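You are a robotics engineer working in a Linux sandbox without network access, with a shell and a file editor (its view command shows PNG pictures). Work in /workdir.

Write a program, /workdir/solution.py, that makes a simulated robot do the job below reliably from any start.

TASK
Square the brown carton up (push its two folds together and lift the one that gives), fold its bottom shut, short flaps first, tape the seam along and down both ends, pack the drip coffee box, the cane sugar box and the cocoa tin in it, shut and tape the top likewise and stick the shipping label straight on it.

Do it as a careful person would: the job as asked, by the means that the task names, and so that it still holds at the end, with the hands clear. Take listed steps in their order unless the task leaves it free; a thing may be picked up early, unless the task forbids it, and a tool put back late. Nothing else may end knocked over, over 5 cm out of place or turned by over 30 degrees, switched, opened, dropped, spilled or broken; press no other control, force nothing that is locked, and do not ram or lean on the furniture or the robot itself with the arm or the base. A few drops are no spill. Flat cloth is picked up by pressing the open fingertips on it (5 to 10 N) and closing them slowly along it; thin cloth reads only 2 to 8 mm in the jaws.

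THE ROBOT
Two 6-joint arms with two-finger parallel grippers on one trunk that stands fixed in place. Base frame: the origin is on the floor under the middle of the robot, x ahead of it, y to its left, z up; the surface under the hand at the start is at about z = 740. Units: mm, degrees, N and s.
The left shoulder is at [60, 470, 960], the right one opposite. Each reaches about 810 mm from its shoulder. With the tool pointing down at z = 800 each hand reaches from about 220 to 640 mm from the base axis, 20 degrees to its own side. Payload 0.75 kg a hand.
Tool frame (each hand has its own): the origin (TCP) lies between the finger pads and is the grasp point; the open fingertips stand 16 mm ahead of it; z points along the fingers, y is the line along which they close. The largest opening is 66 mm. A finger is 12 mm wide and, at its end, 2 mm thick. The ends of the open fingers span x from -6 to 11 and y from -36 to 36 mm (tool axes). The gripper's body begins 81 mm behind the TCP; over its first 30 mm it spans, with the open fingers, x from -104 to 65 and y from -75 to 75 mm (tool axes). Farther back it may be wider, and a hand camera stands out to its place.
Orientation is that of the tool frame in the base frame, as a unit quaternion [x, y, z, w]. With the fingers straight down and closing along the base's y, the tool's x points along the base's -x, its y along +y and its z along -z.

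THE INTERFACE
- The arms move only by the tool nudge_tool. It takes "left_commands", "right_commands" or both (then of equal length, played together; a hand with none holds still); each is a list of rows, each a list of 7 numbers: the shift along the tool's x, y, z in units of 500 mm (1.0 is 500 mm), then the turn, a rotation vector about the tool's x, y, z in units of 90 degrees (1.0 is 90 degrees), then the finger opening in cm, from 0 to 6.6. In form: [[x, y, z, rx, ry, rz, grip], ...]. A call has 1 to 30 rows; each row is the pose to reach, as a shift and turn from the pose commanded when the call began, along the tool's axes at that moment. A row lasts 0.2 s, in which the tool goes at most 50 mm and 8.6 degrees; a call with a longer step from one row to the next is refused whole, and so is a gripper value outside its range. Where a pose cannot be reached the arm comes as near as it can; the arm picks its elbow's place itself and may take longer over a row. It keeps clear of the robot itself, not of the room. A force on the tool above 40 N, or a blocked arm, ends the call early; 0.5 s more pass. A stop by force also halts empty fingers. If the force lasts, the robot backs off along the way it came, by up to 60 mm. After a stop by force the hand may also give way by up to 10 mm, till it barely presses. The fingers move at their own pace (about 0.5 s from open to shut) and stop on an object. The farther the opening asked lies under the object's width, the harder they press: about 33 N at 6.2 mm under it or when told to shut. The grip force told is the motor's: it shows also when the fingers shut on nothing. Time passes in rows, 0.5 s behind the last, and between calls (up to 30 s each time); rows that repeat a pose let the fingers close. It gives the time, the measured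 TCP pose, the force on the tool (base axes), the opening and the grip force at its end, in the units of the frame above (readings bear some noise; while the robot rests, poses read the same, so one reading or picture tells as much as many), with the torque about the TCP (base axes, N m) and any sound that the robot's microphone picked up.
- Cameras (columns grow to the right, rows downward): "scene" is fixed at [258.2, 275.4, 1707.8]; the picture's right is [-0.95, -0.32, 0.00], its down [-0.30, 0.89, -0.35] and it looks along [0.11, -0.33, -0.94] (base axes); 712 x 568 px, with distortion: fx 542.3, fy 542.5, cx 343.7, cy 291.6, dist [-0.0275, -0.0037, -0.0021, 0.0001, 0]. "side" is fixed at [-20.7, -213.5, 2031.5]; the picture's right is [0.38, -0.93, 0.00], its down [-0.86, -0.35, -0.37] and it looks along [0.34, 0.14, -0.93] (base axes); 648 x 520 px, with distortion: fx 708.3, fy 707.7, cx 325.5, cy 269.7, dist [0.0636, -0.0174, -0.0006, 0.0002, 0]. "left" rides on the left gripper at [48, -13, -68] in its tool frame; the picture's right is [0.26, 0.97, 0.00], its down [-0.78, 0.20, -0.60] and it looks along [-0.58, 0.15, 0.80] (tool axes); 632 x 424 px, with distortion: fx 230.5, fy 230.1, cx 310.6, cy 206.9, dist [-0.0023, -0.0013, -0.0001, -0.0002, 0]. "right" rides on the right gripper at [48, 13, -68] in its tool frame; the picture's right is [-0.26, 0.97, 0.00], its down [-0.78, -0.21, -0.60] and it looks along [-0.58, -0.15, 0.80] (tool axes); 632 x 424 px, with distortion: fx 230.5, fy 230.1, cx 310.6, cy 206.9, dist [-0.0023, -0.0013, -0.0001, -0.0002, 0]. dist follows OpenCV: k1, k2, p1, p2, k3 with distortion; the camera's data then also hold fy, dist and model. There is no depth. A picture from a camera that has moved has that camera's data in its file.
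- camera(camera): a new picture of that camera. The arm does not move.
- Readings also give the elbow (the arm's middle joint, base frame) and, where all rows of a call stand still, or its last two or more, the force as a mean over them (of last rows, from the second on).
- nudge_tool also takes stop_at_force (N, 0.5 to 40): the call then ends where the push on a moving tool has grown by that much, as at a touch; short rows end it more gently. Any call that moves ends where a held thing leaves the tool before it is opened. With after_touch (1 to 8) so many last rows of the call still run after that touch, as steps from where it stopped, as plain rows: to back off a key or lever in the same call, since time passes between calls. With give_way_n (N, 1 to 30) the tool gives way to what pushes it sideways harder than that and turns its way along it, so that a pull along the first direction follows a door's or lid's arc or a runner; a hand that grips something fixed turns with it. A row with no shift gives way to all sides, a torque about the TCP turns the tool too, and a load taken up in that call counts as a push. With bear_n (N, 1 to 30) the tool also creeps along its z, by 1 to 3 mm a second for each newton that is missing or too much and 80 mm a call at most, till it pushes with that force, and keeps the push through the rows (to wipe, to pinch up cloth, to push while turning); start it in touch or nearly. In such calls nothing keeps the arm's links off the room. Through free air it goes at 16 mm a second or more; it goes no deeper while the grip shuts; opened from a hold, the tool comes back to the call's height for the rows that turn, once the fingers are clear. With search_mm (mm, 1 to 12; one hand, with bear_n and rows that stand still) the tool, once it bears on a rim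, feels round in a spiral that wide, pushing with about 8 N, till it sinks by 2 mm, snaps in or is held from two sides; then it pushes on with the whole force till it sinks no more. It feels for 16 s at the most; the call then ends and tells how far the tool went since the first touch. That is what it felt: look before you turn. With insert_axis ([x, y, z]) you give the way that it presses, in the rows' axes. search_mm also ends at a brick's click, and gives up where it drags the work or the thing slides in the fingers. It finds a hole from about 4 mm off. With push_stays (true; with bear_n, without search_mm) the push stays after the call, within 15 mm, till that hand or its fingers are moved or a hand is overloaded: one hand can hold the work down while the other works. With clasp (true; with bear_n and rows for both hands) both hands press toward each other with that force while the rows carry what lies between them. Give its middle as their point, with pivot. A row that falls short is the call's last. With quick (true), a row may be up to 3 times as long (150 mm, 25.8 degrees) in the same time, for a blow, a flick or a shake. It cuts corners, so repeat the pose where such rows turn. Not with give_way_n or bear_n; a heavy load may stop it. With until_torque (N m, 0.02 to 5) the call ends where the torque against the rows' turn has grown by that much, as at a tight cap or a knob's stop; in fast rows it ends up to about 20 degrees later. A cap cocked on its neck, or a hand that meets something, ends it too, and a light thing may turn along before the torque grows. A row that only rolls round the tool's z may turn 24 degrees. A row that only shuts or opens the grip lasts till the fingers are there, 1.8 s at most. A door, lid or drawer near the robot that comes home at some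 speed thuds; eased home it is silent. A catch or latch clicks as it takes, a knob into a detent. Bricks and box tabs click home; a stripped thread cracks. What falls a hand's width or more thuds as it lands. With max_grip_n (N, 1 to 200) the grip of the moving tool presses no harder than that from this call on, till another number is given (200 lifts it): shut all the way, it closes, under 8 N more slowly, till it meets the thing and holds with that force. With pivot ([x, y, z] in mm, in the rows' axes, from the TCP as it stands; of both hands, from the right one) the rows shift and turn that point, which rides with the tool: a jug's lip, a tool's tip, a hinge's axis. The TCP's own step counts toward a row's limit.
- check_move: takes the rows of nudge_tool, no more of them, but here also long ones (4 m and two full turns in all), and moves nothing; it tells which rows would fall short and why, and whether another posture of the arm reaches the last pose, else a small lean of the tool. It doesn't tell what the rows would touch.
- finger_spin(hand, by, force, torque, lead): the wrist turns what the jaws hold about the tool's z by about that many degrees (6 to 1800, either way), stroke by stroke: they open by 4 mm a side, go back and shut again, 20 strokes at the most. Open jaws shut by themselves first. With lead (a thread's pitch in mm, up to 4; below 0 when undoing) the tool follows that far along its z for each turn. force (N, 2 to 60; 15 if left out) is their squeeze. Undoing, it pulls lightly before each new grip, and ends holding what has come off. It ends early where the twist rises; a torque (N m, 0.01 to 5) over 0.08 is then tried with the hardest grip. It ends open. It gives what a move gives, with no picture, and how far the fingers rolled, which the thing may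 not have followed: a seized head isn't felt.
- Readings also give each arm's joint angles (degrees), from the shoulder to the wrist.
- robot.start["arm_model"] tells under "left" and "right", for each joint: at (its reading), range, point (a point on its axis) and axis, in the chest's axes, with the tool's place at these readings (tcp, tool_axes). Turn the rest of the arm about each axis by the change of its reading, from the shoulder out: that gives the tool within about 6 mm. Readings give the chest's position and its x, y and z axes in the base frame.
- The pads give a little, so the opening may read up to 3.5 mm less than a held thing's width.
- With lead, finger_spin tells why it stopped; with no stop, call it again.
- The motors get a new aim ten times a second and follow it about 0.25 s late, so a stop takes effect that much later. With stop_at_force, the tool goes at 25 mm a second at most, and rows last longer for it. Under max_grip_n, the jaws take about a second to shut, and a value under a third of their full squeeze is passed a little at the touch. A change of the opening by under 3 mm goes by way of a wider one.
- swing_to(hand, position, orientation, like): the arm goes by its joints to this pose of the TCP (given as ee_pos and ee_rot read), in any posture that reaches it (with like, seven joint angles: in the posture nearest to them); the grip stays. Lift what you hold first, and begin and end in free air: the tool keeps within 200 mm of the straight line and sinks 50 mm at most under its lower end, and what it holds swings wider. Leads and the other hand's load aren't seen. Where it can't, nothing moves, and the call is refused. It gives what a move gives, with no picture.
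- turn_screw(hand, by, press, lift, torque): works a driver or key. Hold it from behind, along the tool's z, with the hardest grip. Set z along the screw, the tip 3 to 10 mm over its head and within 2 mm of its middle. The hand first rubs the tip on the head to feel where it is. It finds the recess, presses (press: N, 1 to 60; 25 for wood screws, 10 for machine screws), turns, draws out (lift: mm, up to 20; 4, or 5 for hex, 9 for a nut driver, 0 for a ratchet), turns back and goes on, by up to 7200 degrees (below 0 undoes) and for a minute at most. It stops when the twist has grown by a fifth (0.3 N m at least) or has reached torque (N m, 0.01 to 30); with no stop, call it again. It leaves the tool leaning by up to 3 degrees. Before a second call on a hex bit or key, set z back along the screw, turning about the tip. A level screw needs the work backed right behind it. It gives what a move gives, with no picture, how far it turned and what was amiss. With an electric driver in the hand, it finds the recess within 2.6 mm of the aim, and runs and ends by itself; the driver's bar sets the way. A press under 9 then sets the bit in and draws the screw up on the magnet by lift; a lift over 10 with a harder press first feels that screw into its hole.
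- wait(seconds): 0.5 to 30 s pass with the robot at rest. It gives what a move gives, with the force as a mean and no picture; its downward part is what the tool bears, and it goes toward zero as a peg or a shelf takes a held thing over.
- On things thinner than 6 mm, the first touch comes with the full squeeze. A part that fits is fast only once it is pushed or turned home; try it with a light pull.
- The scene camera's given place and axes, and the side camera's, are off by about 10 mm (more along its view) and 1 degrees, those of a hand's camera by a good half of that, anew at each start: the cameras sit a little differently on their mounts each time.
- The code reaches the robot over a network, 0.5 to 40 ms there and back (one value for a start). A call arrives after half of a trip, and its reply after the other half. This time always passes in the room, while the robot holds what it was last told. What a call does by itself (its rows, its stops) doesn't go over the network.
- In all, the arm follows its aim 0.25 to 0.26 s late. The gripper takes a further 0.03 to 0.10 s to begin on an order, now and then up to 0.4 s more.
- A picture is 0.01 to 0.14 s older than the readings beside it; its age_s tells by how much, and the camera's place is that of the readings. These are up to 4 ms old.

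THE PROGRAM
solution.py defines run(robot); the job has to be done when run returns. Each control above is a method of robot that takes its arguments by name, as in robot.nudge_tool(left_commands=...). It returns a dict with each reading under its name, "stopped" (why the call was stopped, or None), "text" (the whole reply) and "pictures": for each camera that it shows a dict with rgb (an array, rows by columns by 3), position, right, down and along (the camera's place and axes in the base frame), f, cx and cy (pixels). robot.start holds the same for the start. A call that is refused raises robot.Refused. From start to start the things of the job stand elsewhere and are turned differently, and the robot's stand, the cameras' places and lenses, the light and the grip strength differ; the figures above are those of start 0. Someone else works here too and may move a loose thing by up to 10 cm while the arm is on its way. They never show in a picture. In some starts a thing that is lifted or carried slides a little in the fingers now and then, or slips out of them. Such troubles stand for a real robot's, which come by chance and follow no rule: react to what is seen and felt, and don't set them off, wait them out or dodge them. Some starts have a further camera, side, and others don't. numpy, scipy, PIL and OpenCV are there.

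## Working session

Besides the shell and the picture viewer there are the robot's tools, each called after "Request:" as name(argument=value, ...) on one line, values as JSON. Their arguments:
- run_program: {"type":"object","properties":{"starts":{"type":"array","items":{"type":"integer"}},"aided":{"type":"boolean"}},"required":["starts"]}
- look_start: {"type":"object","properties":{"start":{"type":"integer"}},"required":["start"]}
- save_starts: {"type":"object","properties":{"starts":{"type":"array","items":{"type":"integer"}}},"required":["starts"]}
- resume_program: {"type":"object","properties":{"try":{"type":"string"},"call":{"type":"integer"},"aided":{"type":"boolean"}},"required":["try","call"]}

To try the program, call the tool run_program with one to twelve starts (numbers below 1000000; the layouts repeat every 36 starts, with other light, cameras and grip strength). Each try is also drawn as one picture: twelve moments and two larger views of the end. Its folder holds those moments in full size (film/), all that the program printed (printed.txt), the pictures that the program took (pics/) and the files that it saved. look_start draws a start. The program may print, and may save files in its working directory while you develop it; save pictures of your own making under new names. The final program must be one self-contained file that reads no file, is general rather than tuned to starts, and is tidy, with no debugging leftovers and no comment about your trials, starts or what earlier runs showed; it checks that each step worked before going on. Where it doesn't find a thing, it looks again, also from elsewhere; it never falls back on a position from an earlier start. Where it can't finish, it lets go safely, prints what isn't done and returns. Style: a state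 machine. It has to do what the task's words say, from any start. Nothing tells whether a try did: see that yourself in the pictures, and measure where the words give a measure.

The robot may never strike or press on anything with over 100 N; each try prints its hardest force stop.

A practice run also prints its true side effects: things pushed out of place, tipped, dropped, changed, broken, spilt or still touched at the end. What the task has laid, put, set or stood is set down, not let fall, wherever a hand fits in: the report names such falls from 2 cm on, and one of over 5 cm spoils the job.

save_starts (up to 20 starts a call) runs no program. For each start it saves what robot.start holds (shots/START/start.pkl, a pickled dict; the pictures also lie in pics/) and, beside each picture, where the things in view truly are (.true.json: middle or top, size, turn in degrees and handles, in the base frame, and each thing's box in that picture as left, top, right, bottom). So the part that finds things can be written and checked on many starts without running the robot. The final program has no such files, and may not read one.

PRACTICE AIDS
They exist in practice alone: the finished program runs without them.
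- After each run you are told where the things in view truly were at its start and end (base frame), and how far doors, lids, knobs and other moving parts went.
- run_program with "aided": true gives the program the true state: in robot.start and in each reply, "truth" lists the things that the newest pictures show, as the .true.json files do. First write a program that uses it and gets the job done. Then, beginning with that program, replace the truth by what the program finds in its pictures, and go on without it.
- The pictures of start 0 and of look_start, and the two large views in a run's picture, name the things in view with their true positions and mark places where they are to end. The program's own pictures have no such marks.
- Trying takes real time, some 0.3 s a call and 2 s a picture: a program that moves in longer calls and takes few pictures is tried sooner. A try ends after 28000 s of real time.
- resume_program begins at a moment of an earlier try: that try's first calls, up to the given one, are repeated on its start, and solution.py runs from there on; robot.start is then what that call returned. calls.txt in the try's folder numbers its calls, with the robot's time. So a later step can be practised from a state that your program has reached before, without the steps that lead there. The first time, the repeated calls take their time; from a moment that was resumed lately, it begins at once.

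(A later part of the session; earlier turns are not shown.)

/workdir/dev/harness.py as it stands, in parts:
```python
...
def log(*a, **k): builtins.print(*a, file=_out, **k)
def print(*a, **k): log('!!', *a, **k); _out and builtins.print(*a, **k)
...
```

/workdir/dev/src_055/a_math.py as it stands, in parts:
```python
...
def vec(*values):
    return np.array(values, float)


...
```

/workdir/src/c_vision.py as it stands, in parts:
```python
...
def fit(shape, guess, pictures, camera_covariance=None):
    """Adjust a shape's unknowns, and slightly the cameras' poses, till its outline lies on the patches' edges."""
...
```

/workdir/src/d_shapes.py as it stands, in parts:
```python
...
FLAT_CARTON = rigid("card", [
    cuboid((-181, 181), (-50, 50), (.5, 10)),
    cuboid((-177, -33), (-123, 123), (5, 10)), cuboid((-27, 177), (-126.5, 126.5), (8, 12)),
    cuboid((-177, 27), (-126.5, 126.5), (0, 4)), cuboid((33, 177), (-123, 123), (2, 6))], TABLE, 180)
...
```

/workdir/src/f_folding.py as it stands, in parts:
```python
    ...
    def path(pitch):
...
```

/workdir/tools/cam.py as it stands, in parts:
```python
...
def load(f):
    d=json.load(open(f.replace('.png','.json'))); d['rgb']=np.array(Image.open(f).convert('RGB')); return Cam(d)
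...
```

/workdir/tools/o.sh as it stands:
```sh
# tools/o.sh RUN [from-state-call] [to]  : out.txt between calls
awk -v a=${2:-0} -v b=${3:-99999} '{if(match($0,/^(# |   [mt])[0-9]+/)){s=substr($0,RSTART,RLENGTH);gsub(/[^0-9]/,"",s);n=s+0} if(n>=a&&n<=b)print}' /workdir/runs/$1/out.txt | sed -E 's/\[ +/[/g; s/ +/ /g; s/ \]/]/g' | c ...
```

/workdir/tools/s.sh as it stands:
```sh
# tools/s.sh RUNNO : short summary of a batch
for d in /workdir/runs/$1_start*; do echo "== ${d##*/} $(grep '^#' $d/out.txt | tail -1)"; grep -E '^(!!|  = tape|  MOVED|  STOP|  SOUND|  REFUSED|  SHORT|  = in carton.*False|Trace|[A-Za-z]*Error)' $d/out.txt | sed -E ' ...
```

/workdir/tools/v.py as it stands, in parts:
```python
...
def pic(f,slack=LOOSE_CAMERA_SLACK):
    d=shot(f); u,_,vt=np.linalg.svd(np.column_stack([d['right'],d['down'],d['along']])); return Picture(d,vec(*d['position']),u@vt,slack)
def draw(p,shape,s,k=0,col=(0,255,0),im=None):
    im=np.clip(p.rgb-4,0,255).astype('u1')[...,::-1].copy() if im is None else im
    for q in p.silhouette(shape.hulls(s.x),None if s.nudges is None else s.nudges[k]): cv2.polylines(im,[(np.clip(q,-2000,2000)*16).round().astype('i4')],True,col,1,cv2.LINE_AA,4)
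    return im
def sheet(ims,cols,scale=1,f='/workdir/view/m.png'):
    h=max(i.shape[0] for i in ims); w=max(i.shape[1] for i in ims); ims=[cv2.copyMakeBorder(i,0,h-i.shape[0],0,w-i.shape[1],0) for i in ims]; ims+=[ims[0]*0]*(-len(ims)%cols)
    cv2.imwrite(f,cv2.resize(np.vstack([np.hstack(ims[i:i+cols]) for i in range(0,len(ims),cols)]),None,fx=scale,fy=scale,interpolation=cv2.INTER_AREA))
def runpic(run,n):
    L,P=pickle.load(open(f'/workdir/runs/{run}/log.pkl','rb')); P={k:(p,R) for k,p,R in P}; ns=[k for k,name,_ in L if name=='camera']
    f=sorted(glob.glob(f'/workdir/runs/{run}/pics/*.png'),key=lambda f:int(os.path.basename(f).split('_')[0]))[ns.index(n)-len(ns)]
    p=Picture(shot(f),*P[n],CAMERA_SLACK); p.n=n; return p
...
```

```bash
cd /workdir; tools/s.sh 057
```

```text
== 057_start14 # 619 end t=958 real=1619
 = tape 34 32 34 57 52 53 53 52 52 51 50 48 58 51 47
 STOP 430 in row 3 (right hand): the held thing left the tool; the commanded pose is now the measured 
 STOP 431 in row 2 (right hand): the held thing left the tool; the commanded pose is now the measured 
 = tape 15 15 18 58 50 52 53 52 51 50 49 49 56 51 46
== 057_start16 # 93 end t=129 real=175
!! clear_table: the good is not in the fingers
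!! clear_table: the good is not in the fingers
!! clear_table: the good is not in the fingers
!! clear_table: the good is not in the fingers
!! Not done: squaring the carton, shutting the bottom, taping the bottom, packing the drip coffee box, packing
== 057_start18 # 664 end t=1018 real=1719
 MOVED 55 cane sugar box [357. 162. 755.] -> [332. 196. 755.]
 MOVED 56 cane sugar box [332. 196. 755.] -> [298. 241. 755.]
!! square: a fingertip slipped off a fold
 = tape 44 38 38 59 51 52 51 50 51 51 51 48 32 26 23
 = tape 30 36 40 56 51 51 52 51 50 49 49 51 25 24 22
== 057_start2 # 636 end t=982 real=1660
 MOVED 59 cane sugar box [337. 180. 755.] -> [328. 224. 755.]
 MOVED 60 cane sugar box [328. 224. 755.] -> [323. 249. 755.]
 STOP 121 in row 3 (left hand): the force on the tool passed its limit at 40 N (the readings are from 
!! square: stopped in row 3 (left hand): the force on the tool passed its limit at 40 N (the readings are from
 = tape 14 14 18 9 51 51 52 49 48 49 50 49 29 25 28
 = tape 16 17 19 57 51 50 51 51 50 50 48 54 26 25 24
== 057_start22 # 801 end t=1188 real=2095
!! tape: the roller did not find the carton
 = tape 48 49 49 101 62 65 94 96 73 62 24 68 22 7 3
 STOP 371 in row 16 (right hand): the held thing left the tool; the commanded pose is now the measured
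!! tape: stopped in row 16 (right hand): the held thing left the tool; the commanded pose is now the measured 
 MOVED 376 red tape gun [495. -355. 827.] -> [504. -331. 827.]
 = tape 42 43 47 10 53 52 52 52 51 51 51 49 43 49 45
 MOVED 407 red tape gun [504. -331. 827.] -> [458. -408. 789.]
 MOVED 454 cane sugar box [424. 293. 755.] -> [480. 320. 755.]
 STOP 613 in row 5 (right hand): the force on the tool passed its limit at 46 N (the readings are from
!! tape: stopped in row 5 (right hand): the force on the tool passed its limit at 46 N (the readings are from 
 STOP 681 in row 5 (right hand): the force on the tool passed its limit at 43 N (the readings are from
!! tape: stopped in row 5 (right hand): the force on the tool passed its limit at 43 N (the readings are from 
 STOP 722 in row 5 (right hand): the force on the tool passed its limit at 41 N (the readings are from
!! tape: stopped in row 5 (right hand): the force on the tool passed its limit at 41 N (the readings are from 
== 057_start28 # 185 end t=257 real=373
!! square: the carton has been moved
!! square: the carton has been moved
!! square: the carton has been moved
!! square: the carton has been moved
!! Not done: squaring the carton, shutting the bottom, taping the bottom, packing the drip coffee box, packing
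== 057_start29 # 213 end t=298 real=464
!! stand_up: the carton has been moved
!! stand_up: the carton has been moved
!! stand_up: the carton has been moved
!! stand_up: the carton has been moved
!! Not done: shutting the bottom, taping the bottom, packing the drip coffee box, packing the cane sugar box, 
== 057_start33 # 616 end t=958 real=1624
 = tape 12 12 14 40 51 52 52 51 50 51 50 48 42 37 36
 = tape 12 13 15 57 51 51 52 51 50 51 48 49 33 28 26
== 057_start5 # 73 end t=95 real=146
!! clear_table: the left arm has no room for this
!! clear_table: the left arm has no room for this
!! clear_table: the left arm has no room for this
!! clear_table: the left arm has no room for this
!! Not done: squaring the carton, shutting the bottom, taping the bottom, packing the drip coffee box, packing
== 057_start84 # 669 end t=945 real=1657
!! tape: the roller did not find the carton
!! tape: the roller is stuck
 = tape 38 34 35 50 2 1 1 1 2 3 2 4 6 2 2
 = tape 27 26 28 44 51 51 52 51 51 51 50 48 40 29 26
!! pack: the drip coffee box does not stay where it was seen
 = in carton drip coffee box False [-345. 261. 761.] yaw 53
!! pack: the drip coffee box does not stay where it was seen
 = in carton drip coffee box False [-345. 261. 761.] yaw 53
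!! pack: the drip coffee box does not stay where it was seen
 = in carton drip coffee box False [-345. 261. 761.] yaw 53
!! pack: the drip coffee box does not stay where it was seen
!! Not done: packing the drip coffee box, packing the cane sugar box, packing the cocoa tin, shutting the top,
```

```bash
cd /workdir && W=130 tools/o.sh 057_start16 46 66; echo; W=130 tools/o.sh 057_start28 0 200 | grep -E 'fit|cal|card q|= flat' | tail -12;  W=130 tools/o.sh 057_start29 0 150 | grep -E 'fit|card q' | tail -6; W=130 tools/o.sh 057_start84 490 520 | head -24
```

```text
# 52 clear_table t=60 real=86
 enter 52 left room 14 option [0] [31 2 120 17 47 -57]
 m54 l [351 246 808] e[0 0 0] F[-4 2 1] g66 
 find [56] yellow q 0.88 [347.8 243.5 -77.3] 0.2s
 = cane sugar box [347.8 243.5] err [-3.2 1.5] -0
 m57 l [347 244 792] e[-1 1 0] F[1 1 2] g50 
 m58 l [347 244 768] e[-1 0 0] F[0 0 3] g50 
 m59 l [346 244 768] e[-2 0 0] F[0 0 5] g41 
 m60 l [346 244 768] e[-2 0 0] F[0 0 0] g66 
!! clear_table: the good is not in the fingers
 m61 l [348 246 884] e[1 1 1] F[-1 0 -3] g66 
# 63 clear_table t=80 real=113
 enter 63 left room 14 option [0] [32 2 121 17 46 -56]
 m65 l [348 245 809] e[0 1 1] F[-3 2 0] g66 
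 find [67] yellow q 0.88 [344.4 242.4 -77.6] 0.1s
 = cane sugar box [344.4 242.4] err [-2.6 1.4] 0

 find [154, 157] card q 0.95 [361.7 -42.9 -71. 3.6] 0.1s
 find [154, 157] card q 0.14 [360.1 -120.6 -59.3 15.1 -20.2 15.6 30. -42.1 -2.7 0. 3.7 -0.3] 1.5s
 find [161] card q 0.99 [390.4 -112.6 -70.7] 0.1s
 = flat [390.4 -112.6 -70.7] err [0.4 -3.3 -0.2]
 find [165] card q 0.92 [396.1 -78.5 -70.5] 0.1s
 find [171, 174] card q 0.99 [388.2 -112.6 -70.8] 0.2s
 find [171, 174] card q 0.97 [361.8 -42.5 -71. 3.6] 0.1s
 find [171, 174] card q 0.95 [361.7 -42.6 -71. 3.6] 0.1s
 find [171, 174] card q 0.14 [358.7 -114.2 -59.2 16.9 -34.2 15.9 29.3 -38.9 -3.4 0. -1. -0.4] 1.6s
 find [178] card q 0.99 [390.5 -112.5 -70.7] 0.1s
 = flat [390.5 -112.5 -70.7] err [0.5 -3.2 -0.2]
 find [182] card q 0.92 [396.2 -76.5 -70.7] 0.1s
 find [136, 141] card q 0.92 [380. -48.4 -78.7 92.] 0.1s
 find [146] card q 0.95 [381.7 -14.2 -76.9 90.1] 0.1s
 find [153, 156] card q 0.35 [423.8 -37.5 11.7] 0.8s
 find [153, 156] card q 0.95 [380. -49.1 -78.5 92.5] 0.1s
 find [153, 156] card q 0.95 [380. -49.1 -78.5 92.5] 0.1s
 find [153, 156] card q 0.41 [368.6 -31.2 12. 5.4 -8. 14.6 41.6 -25. -4.1 0. -3.9 -5.2] 1.4s
 m491 l [428 22 973] e[-1 -1 1] F[0 0 -2] g0 r [327 -61 975] e[-1 0 3] F[0 1 -4] g0 btf=-25 ftf=-26
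 m492 l [323 46 956] e[-1 0 0] F[0 1 2] g0 r [432 -86 957] e[0 -1 1] F[0 0 2] g0 btf=-25 ftf=-26
 m493 l [313 59 901] e[0 -1 0] F[5 -6 0] g0 r [438 -95 901] e[-5 3 0] F[-8 -3 1] g0 btf=-25 ftf=-26 ltf=-8 rtf=-6
 m494 l [282 98 880] e[-1 1 0] F[3 -5 3] g0 r [473 -135 879] e[0 1 -2] F[-3 2 4] g0 btf=-25 ftf=-26 ltf=-53 rtf=-57
 m496 l [318 56 972] e[0 1 0] F[0 0 -4] g0 r [437 -91 976] e[-1 2 4] F[0 0 -3] g0 btf=-25 ftf=-26 ltf=-28 rtf=-31
# 496 pack t=764 real=1363
 enter 496 left room 11 option [0] [12 -7 131 -6 39 16]
 m498 l [385 413 809] e[0 -1 1] F[-3 0 1] g66 btf=-25 ftf=-26 ltf=-28 rtf=-31
 find [500] teal q 0.59 [380.9 439.6 -89.3] 0.2s
 find [500] teal q 0.54 [378.4 440.8 -89.2] 0.1s
 m501 l [384 413 887] e[-2 0 -1] F[4 0 -1] g66 btf=-25 ftf=-26 ltf=-28 rtf=-31
 find [504] teal q 0.98 [358.7 412.1 0.6] 0.1s
 = drip coffee box [358.7 412.1] err [-5.3 2.1] -0
 enter 504 left room 11 option [0] [12 -6 131 -6 39 17]
 m506 l [386 412 808] e[-1 0 0] F[-4 0 1] g66 btf=-25 ftf=-26 ltf=-28 rtf=-31
 find [508] teal q 0.59 [381.1 439.6 -89.3] 0.2s
 find [508] teal q 0.55 [378.1 440.8 -89.3] 0.3s
 m509 l [385 413 886] e[-2 0 -2] F[4 0 0] g66 btf=-25 ftf=-26 ltf=-28 rtf=-31
 find [512] teal q 0.97 [359. 412.5 0.5] 0.1s
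 = drip coffee box [359. 412.5] err [-5. 2.5] -0
 enter 512 left room 11 option [0] [12 -6 131 -6 39 17]
 m514 l [387 413 808] e[0 0 0] F[-3 0 2] g66 btf=-25 ftf=-26 ltf=-28 rtf=-31
 find [516] teal q 0.58 [381. 439.7 -89.3] 0.2s
 find [516] teal q 0.55 [378.1 440.9 -89.2] 0.2s
```

```bash
cd /workdir && W=130 tools/o.sh 057_start16 40 52 | grep -E 'fit|yellow'; for s in 28 29 2 33; do W=130 tools/o.sh 057_start$s 0 60 | grep -E 'fit \[..\]'; done; python3 - <<'E'
exec(open('tools/v.py').read())
def f(run,n): 
    import glob
    return cv2.imread(sorted(glob.glob(f'runs/{run}/see_*.jpg'),key=lambda x:abs(int(x[-8:-4])-n))[0])
sheet([f('057_start84',500),f('057_start16',56),f('057_start28',45),f('057_start28',165)],2,0.85)
E
```

```text
 find [46] yellow q 0.70 [351.9 244.6 -76.6] 0.2s
 find [46] yellow q 0.88 [351.4 245.6 -77.4] 0.1s
 fit [43] q 0.98 [447. -281.2 -16.2]
 fit [44] q 0.41 [497. -326.5 -61.8]
 fit [47] q 0.98 [342.1 -238.2 -93.1]
 fit [52] q 0.77 [347.4 -233.4 -95.]
```

View /workdir/view/m.png

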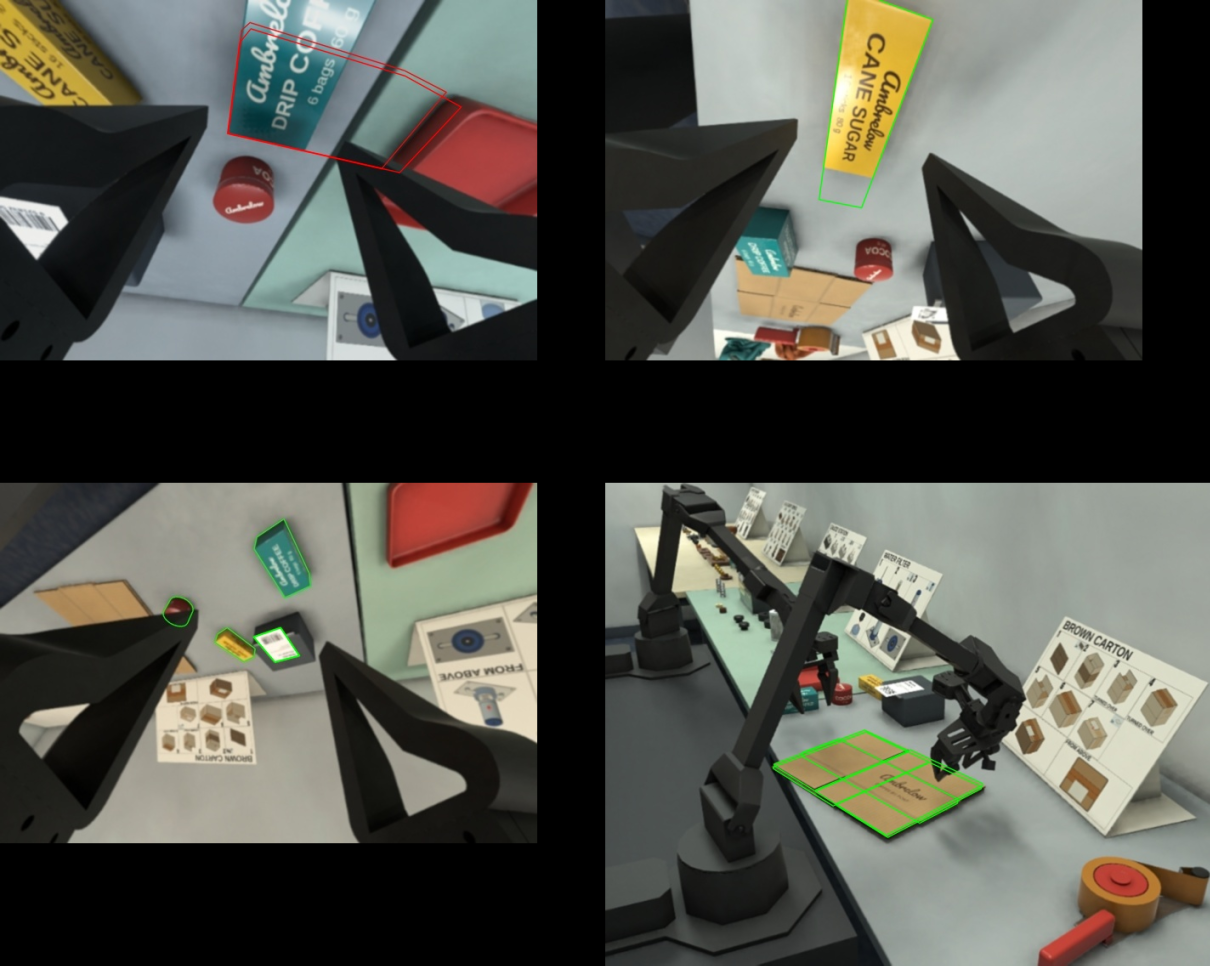

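```bash
cd /workdir && python3 - <<'E'
exec(open('tools/v.py').read())
for run,ns,xs in (('057_start28',(43,165),([447,-281.2,-16.2],[390.4,-112.6,-70.7])),('057_start29',(44,),([497,-326.5,-61.8],))):
  L=pickle.load(open(f'runs/{run}/log.pkl','rb'))[0]; cams=[k for k,name,_ in L if name=='camera']
  fs=sorted(glob.glob(f'runs/{run}/pics/*.png'),key=lambda f:int(os.path.basename(f).split('_')[0]))
  for n,x in zip(ns,xs):
    f=fs[cams.index(n)-len(cams)]; p=pic(f); d=json.load(open(f.replace('.png','.json')))
    s=fit(FLAT_CARTON._replace(spread=vec(.1,.1,.1)),vec(*x),[p]); print(run,n,f[-16:],p.p,'nudge',s.nudges[0],'q %.2f'%s.quality,d.get('model'),d.get('dist'),d['f'])
    if run[-2:]=='29': cv2.imwrite('view/m.png',np.hstack([draw(p,FLAT_CARTON,s),cv2.imread('runs/057_start29/see_0146.jpg')]))
E
W=130 tools/o.sh 057_start28 0 200 | grep -E 'find \[(1..)\] card q' | head -5;  W=130 tools/o.sh 057_start29 0 140 | grep -E 'find \[(1..)\] card q|= flat' | head -8
```

```text
057_start28 43 cs/052_scene.png [   -4.2 -1154.9  1369.2] nudge [-10.9  -4.9   7.1  -0.2  -0.    0.2] q 0.98 radial [-0.0275, -0.0037, -0.0021, 0.0001, 0] 764.3
057_start28 165 cs/194_scene.png [   -4.2 -1154.9  1369.2] nudge [ -1.3 -37.8   1.3   0.8   0.4   0.6] q 0.99 radial [-0.0275, -0.0037, -0.0021, 0.0001, 0] 764.3
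057_start29 44 cs/053_scene.png [  -5.8 -891.7 1171.9] nudge [  5.9  28.3 -23.7  -0.2  -0.8   0.5] q 0.41 radial [-0.0275, -0.0037, -0.0021, 0.0001, 0] 604.5
 find [112] card q 0.99 [446.9 -282.4 -16.] 0.1s
 find [120] card q 0.90 [402.6 -114.7 -64.3] 0.3s
 find [127] card q 0.99 [389.6 -113.1 -70.8] 0.1s
 find [131] card q 0.91 [396.3 -76.6 -70.7] 0.1s
 find [144] card q 0.98 [390.4 -112.6 -70.7] 0.1s
 = flat [505.3 -316.4 -60.1] err [4.9 13.2 1.5]
 find [103] card q 0.75 [497.3 -326.2 -61.7] 0.7s
 = flat [497.3 -326.2 -61.7] err [-3.1 3.4 -0.1]
 find [111] card q 0.99 [402.4 -112.9 -79.] 0.1s
 = flat [402.4 -112.9 -79.] err [-0.7 7.8 -0.5]
 find [115] card q 0.94 [401.8 -91. -77.2] 0.1s
 find [146] card q 0.95 [381.7 -14.2 -76.9 90.1] 0.1s
```

View /workdir/view/m.png

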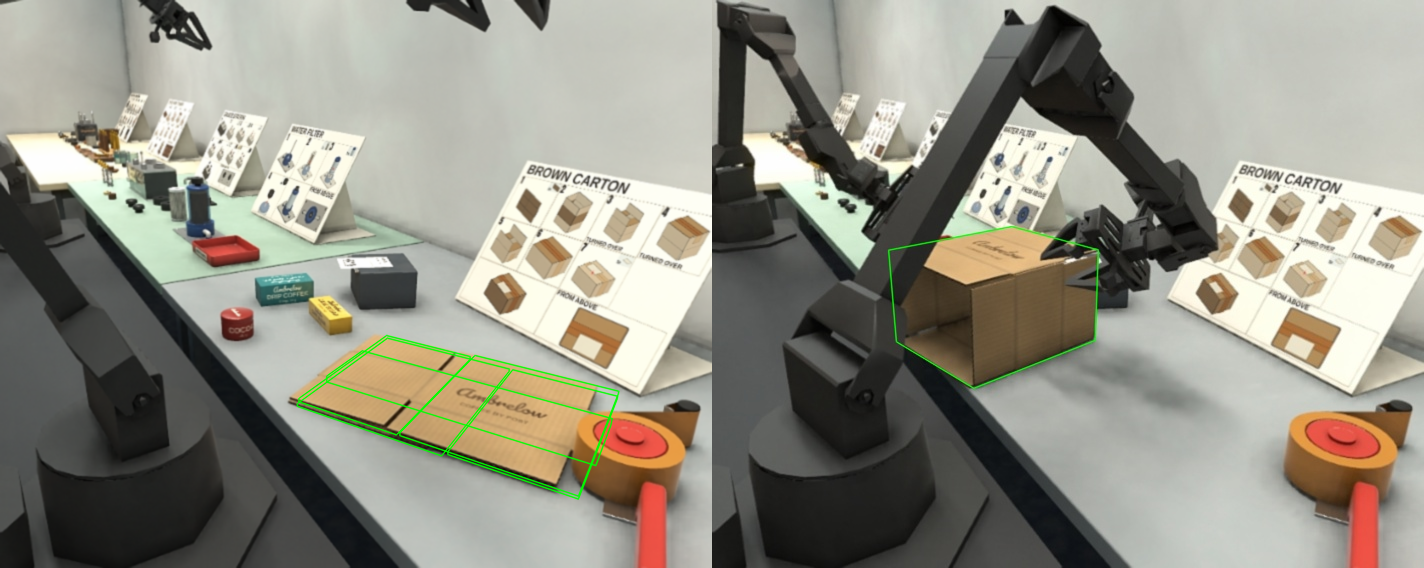

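```bash
cd /workdir; ls; wc -l src/*.py
```

```text
__pycache__
dev
pics
runs
shots
solution.py
src
start0
tools
view
   122 src/a_math.py
   385 src/b_arm.py
   216 src/c_vision.py
   126 src/d_shapes.py
   137 src/e_eyes.py
   218 src/f_folding.py
   227 src/g_taping.py
   109 src/h_goods.py
   592 src/i_job.py
  2132 total
```

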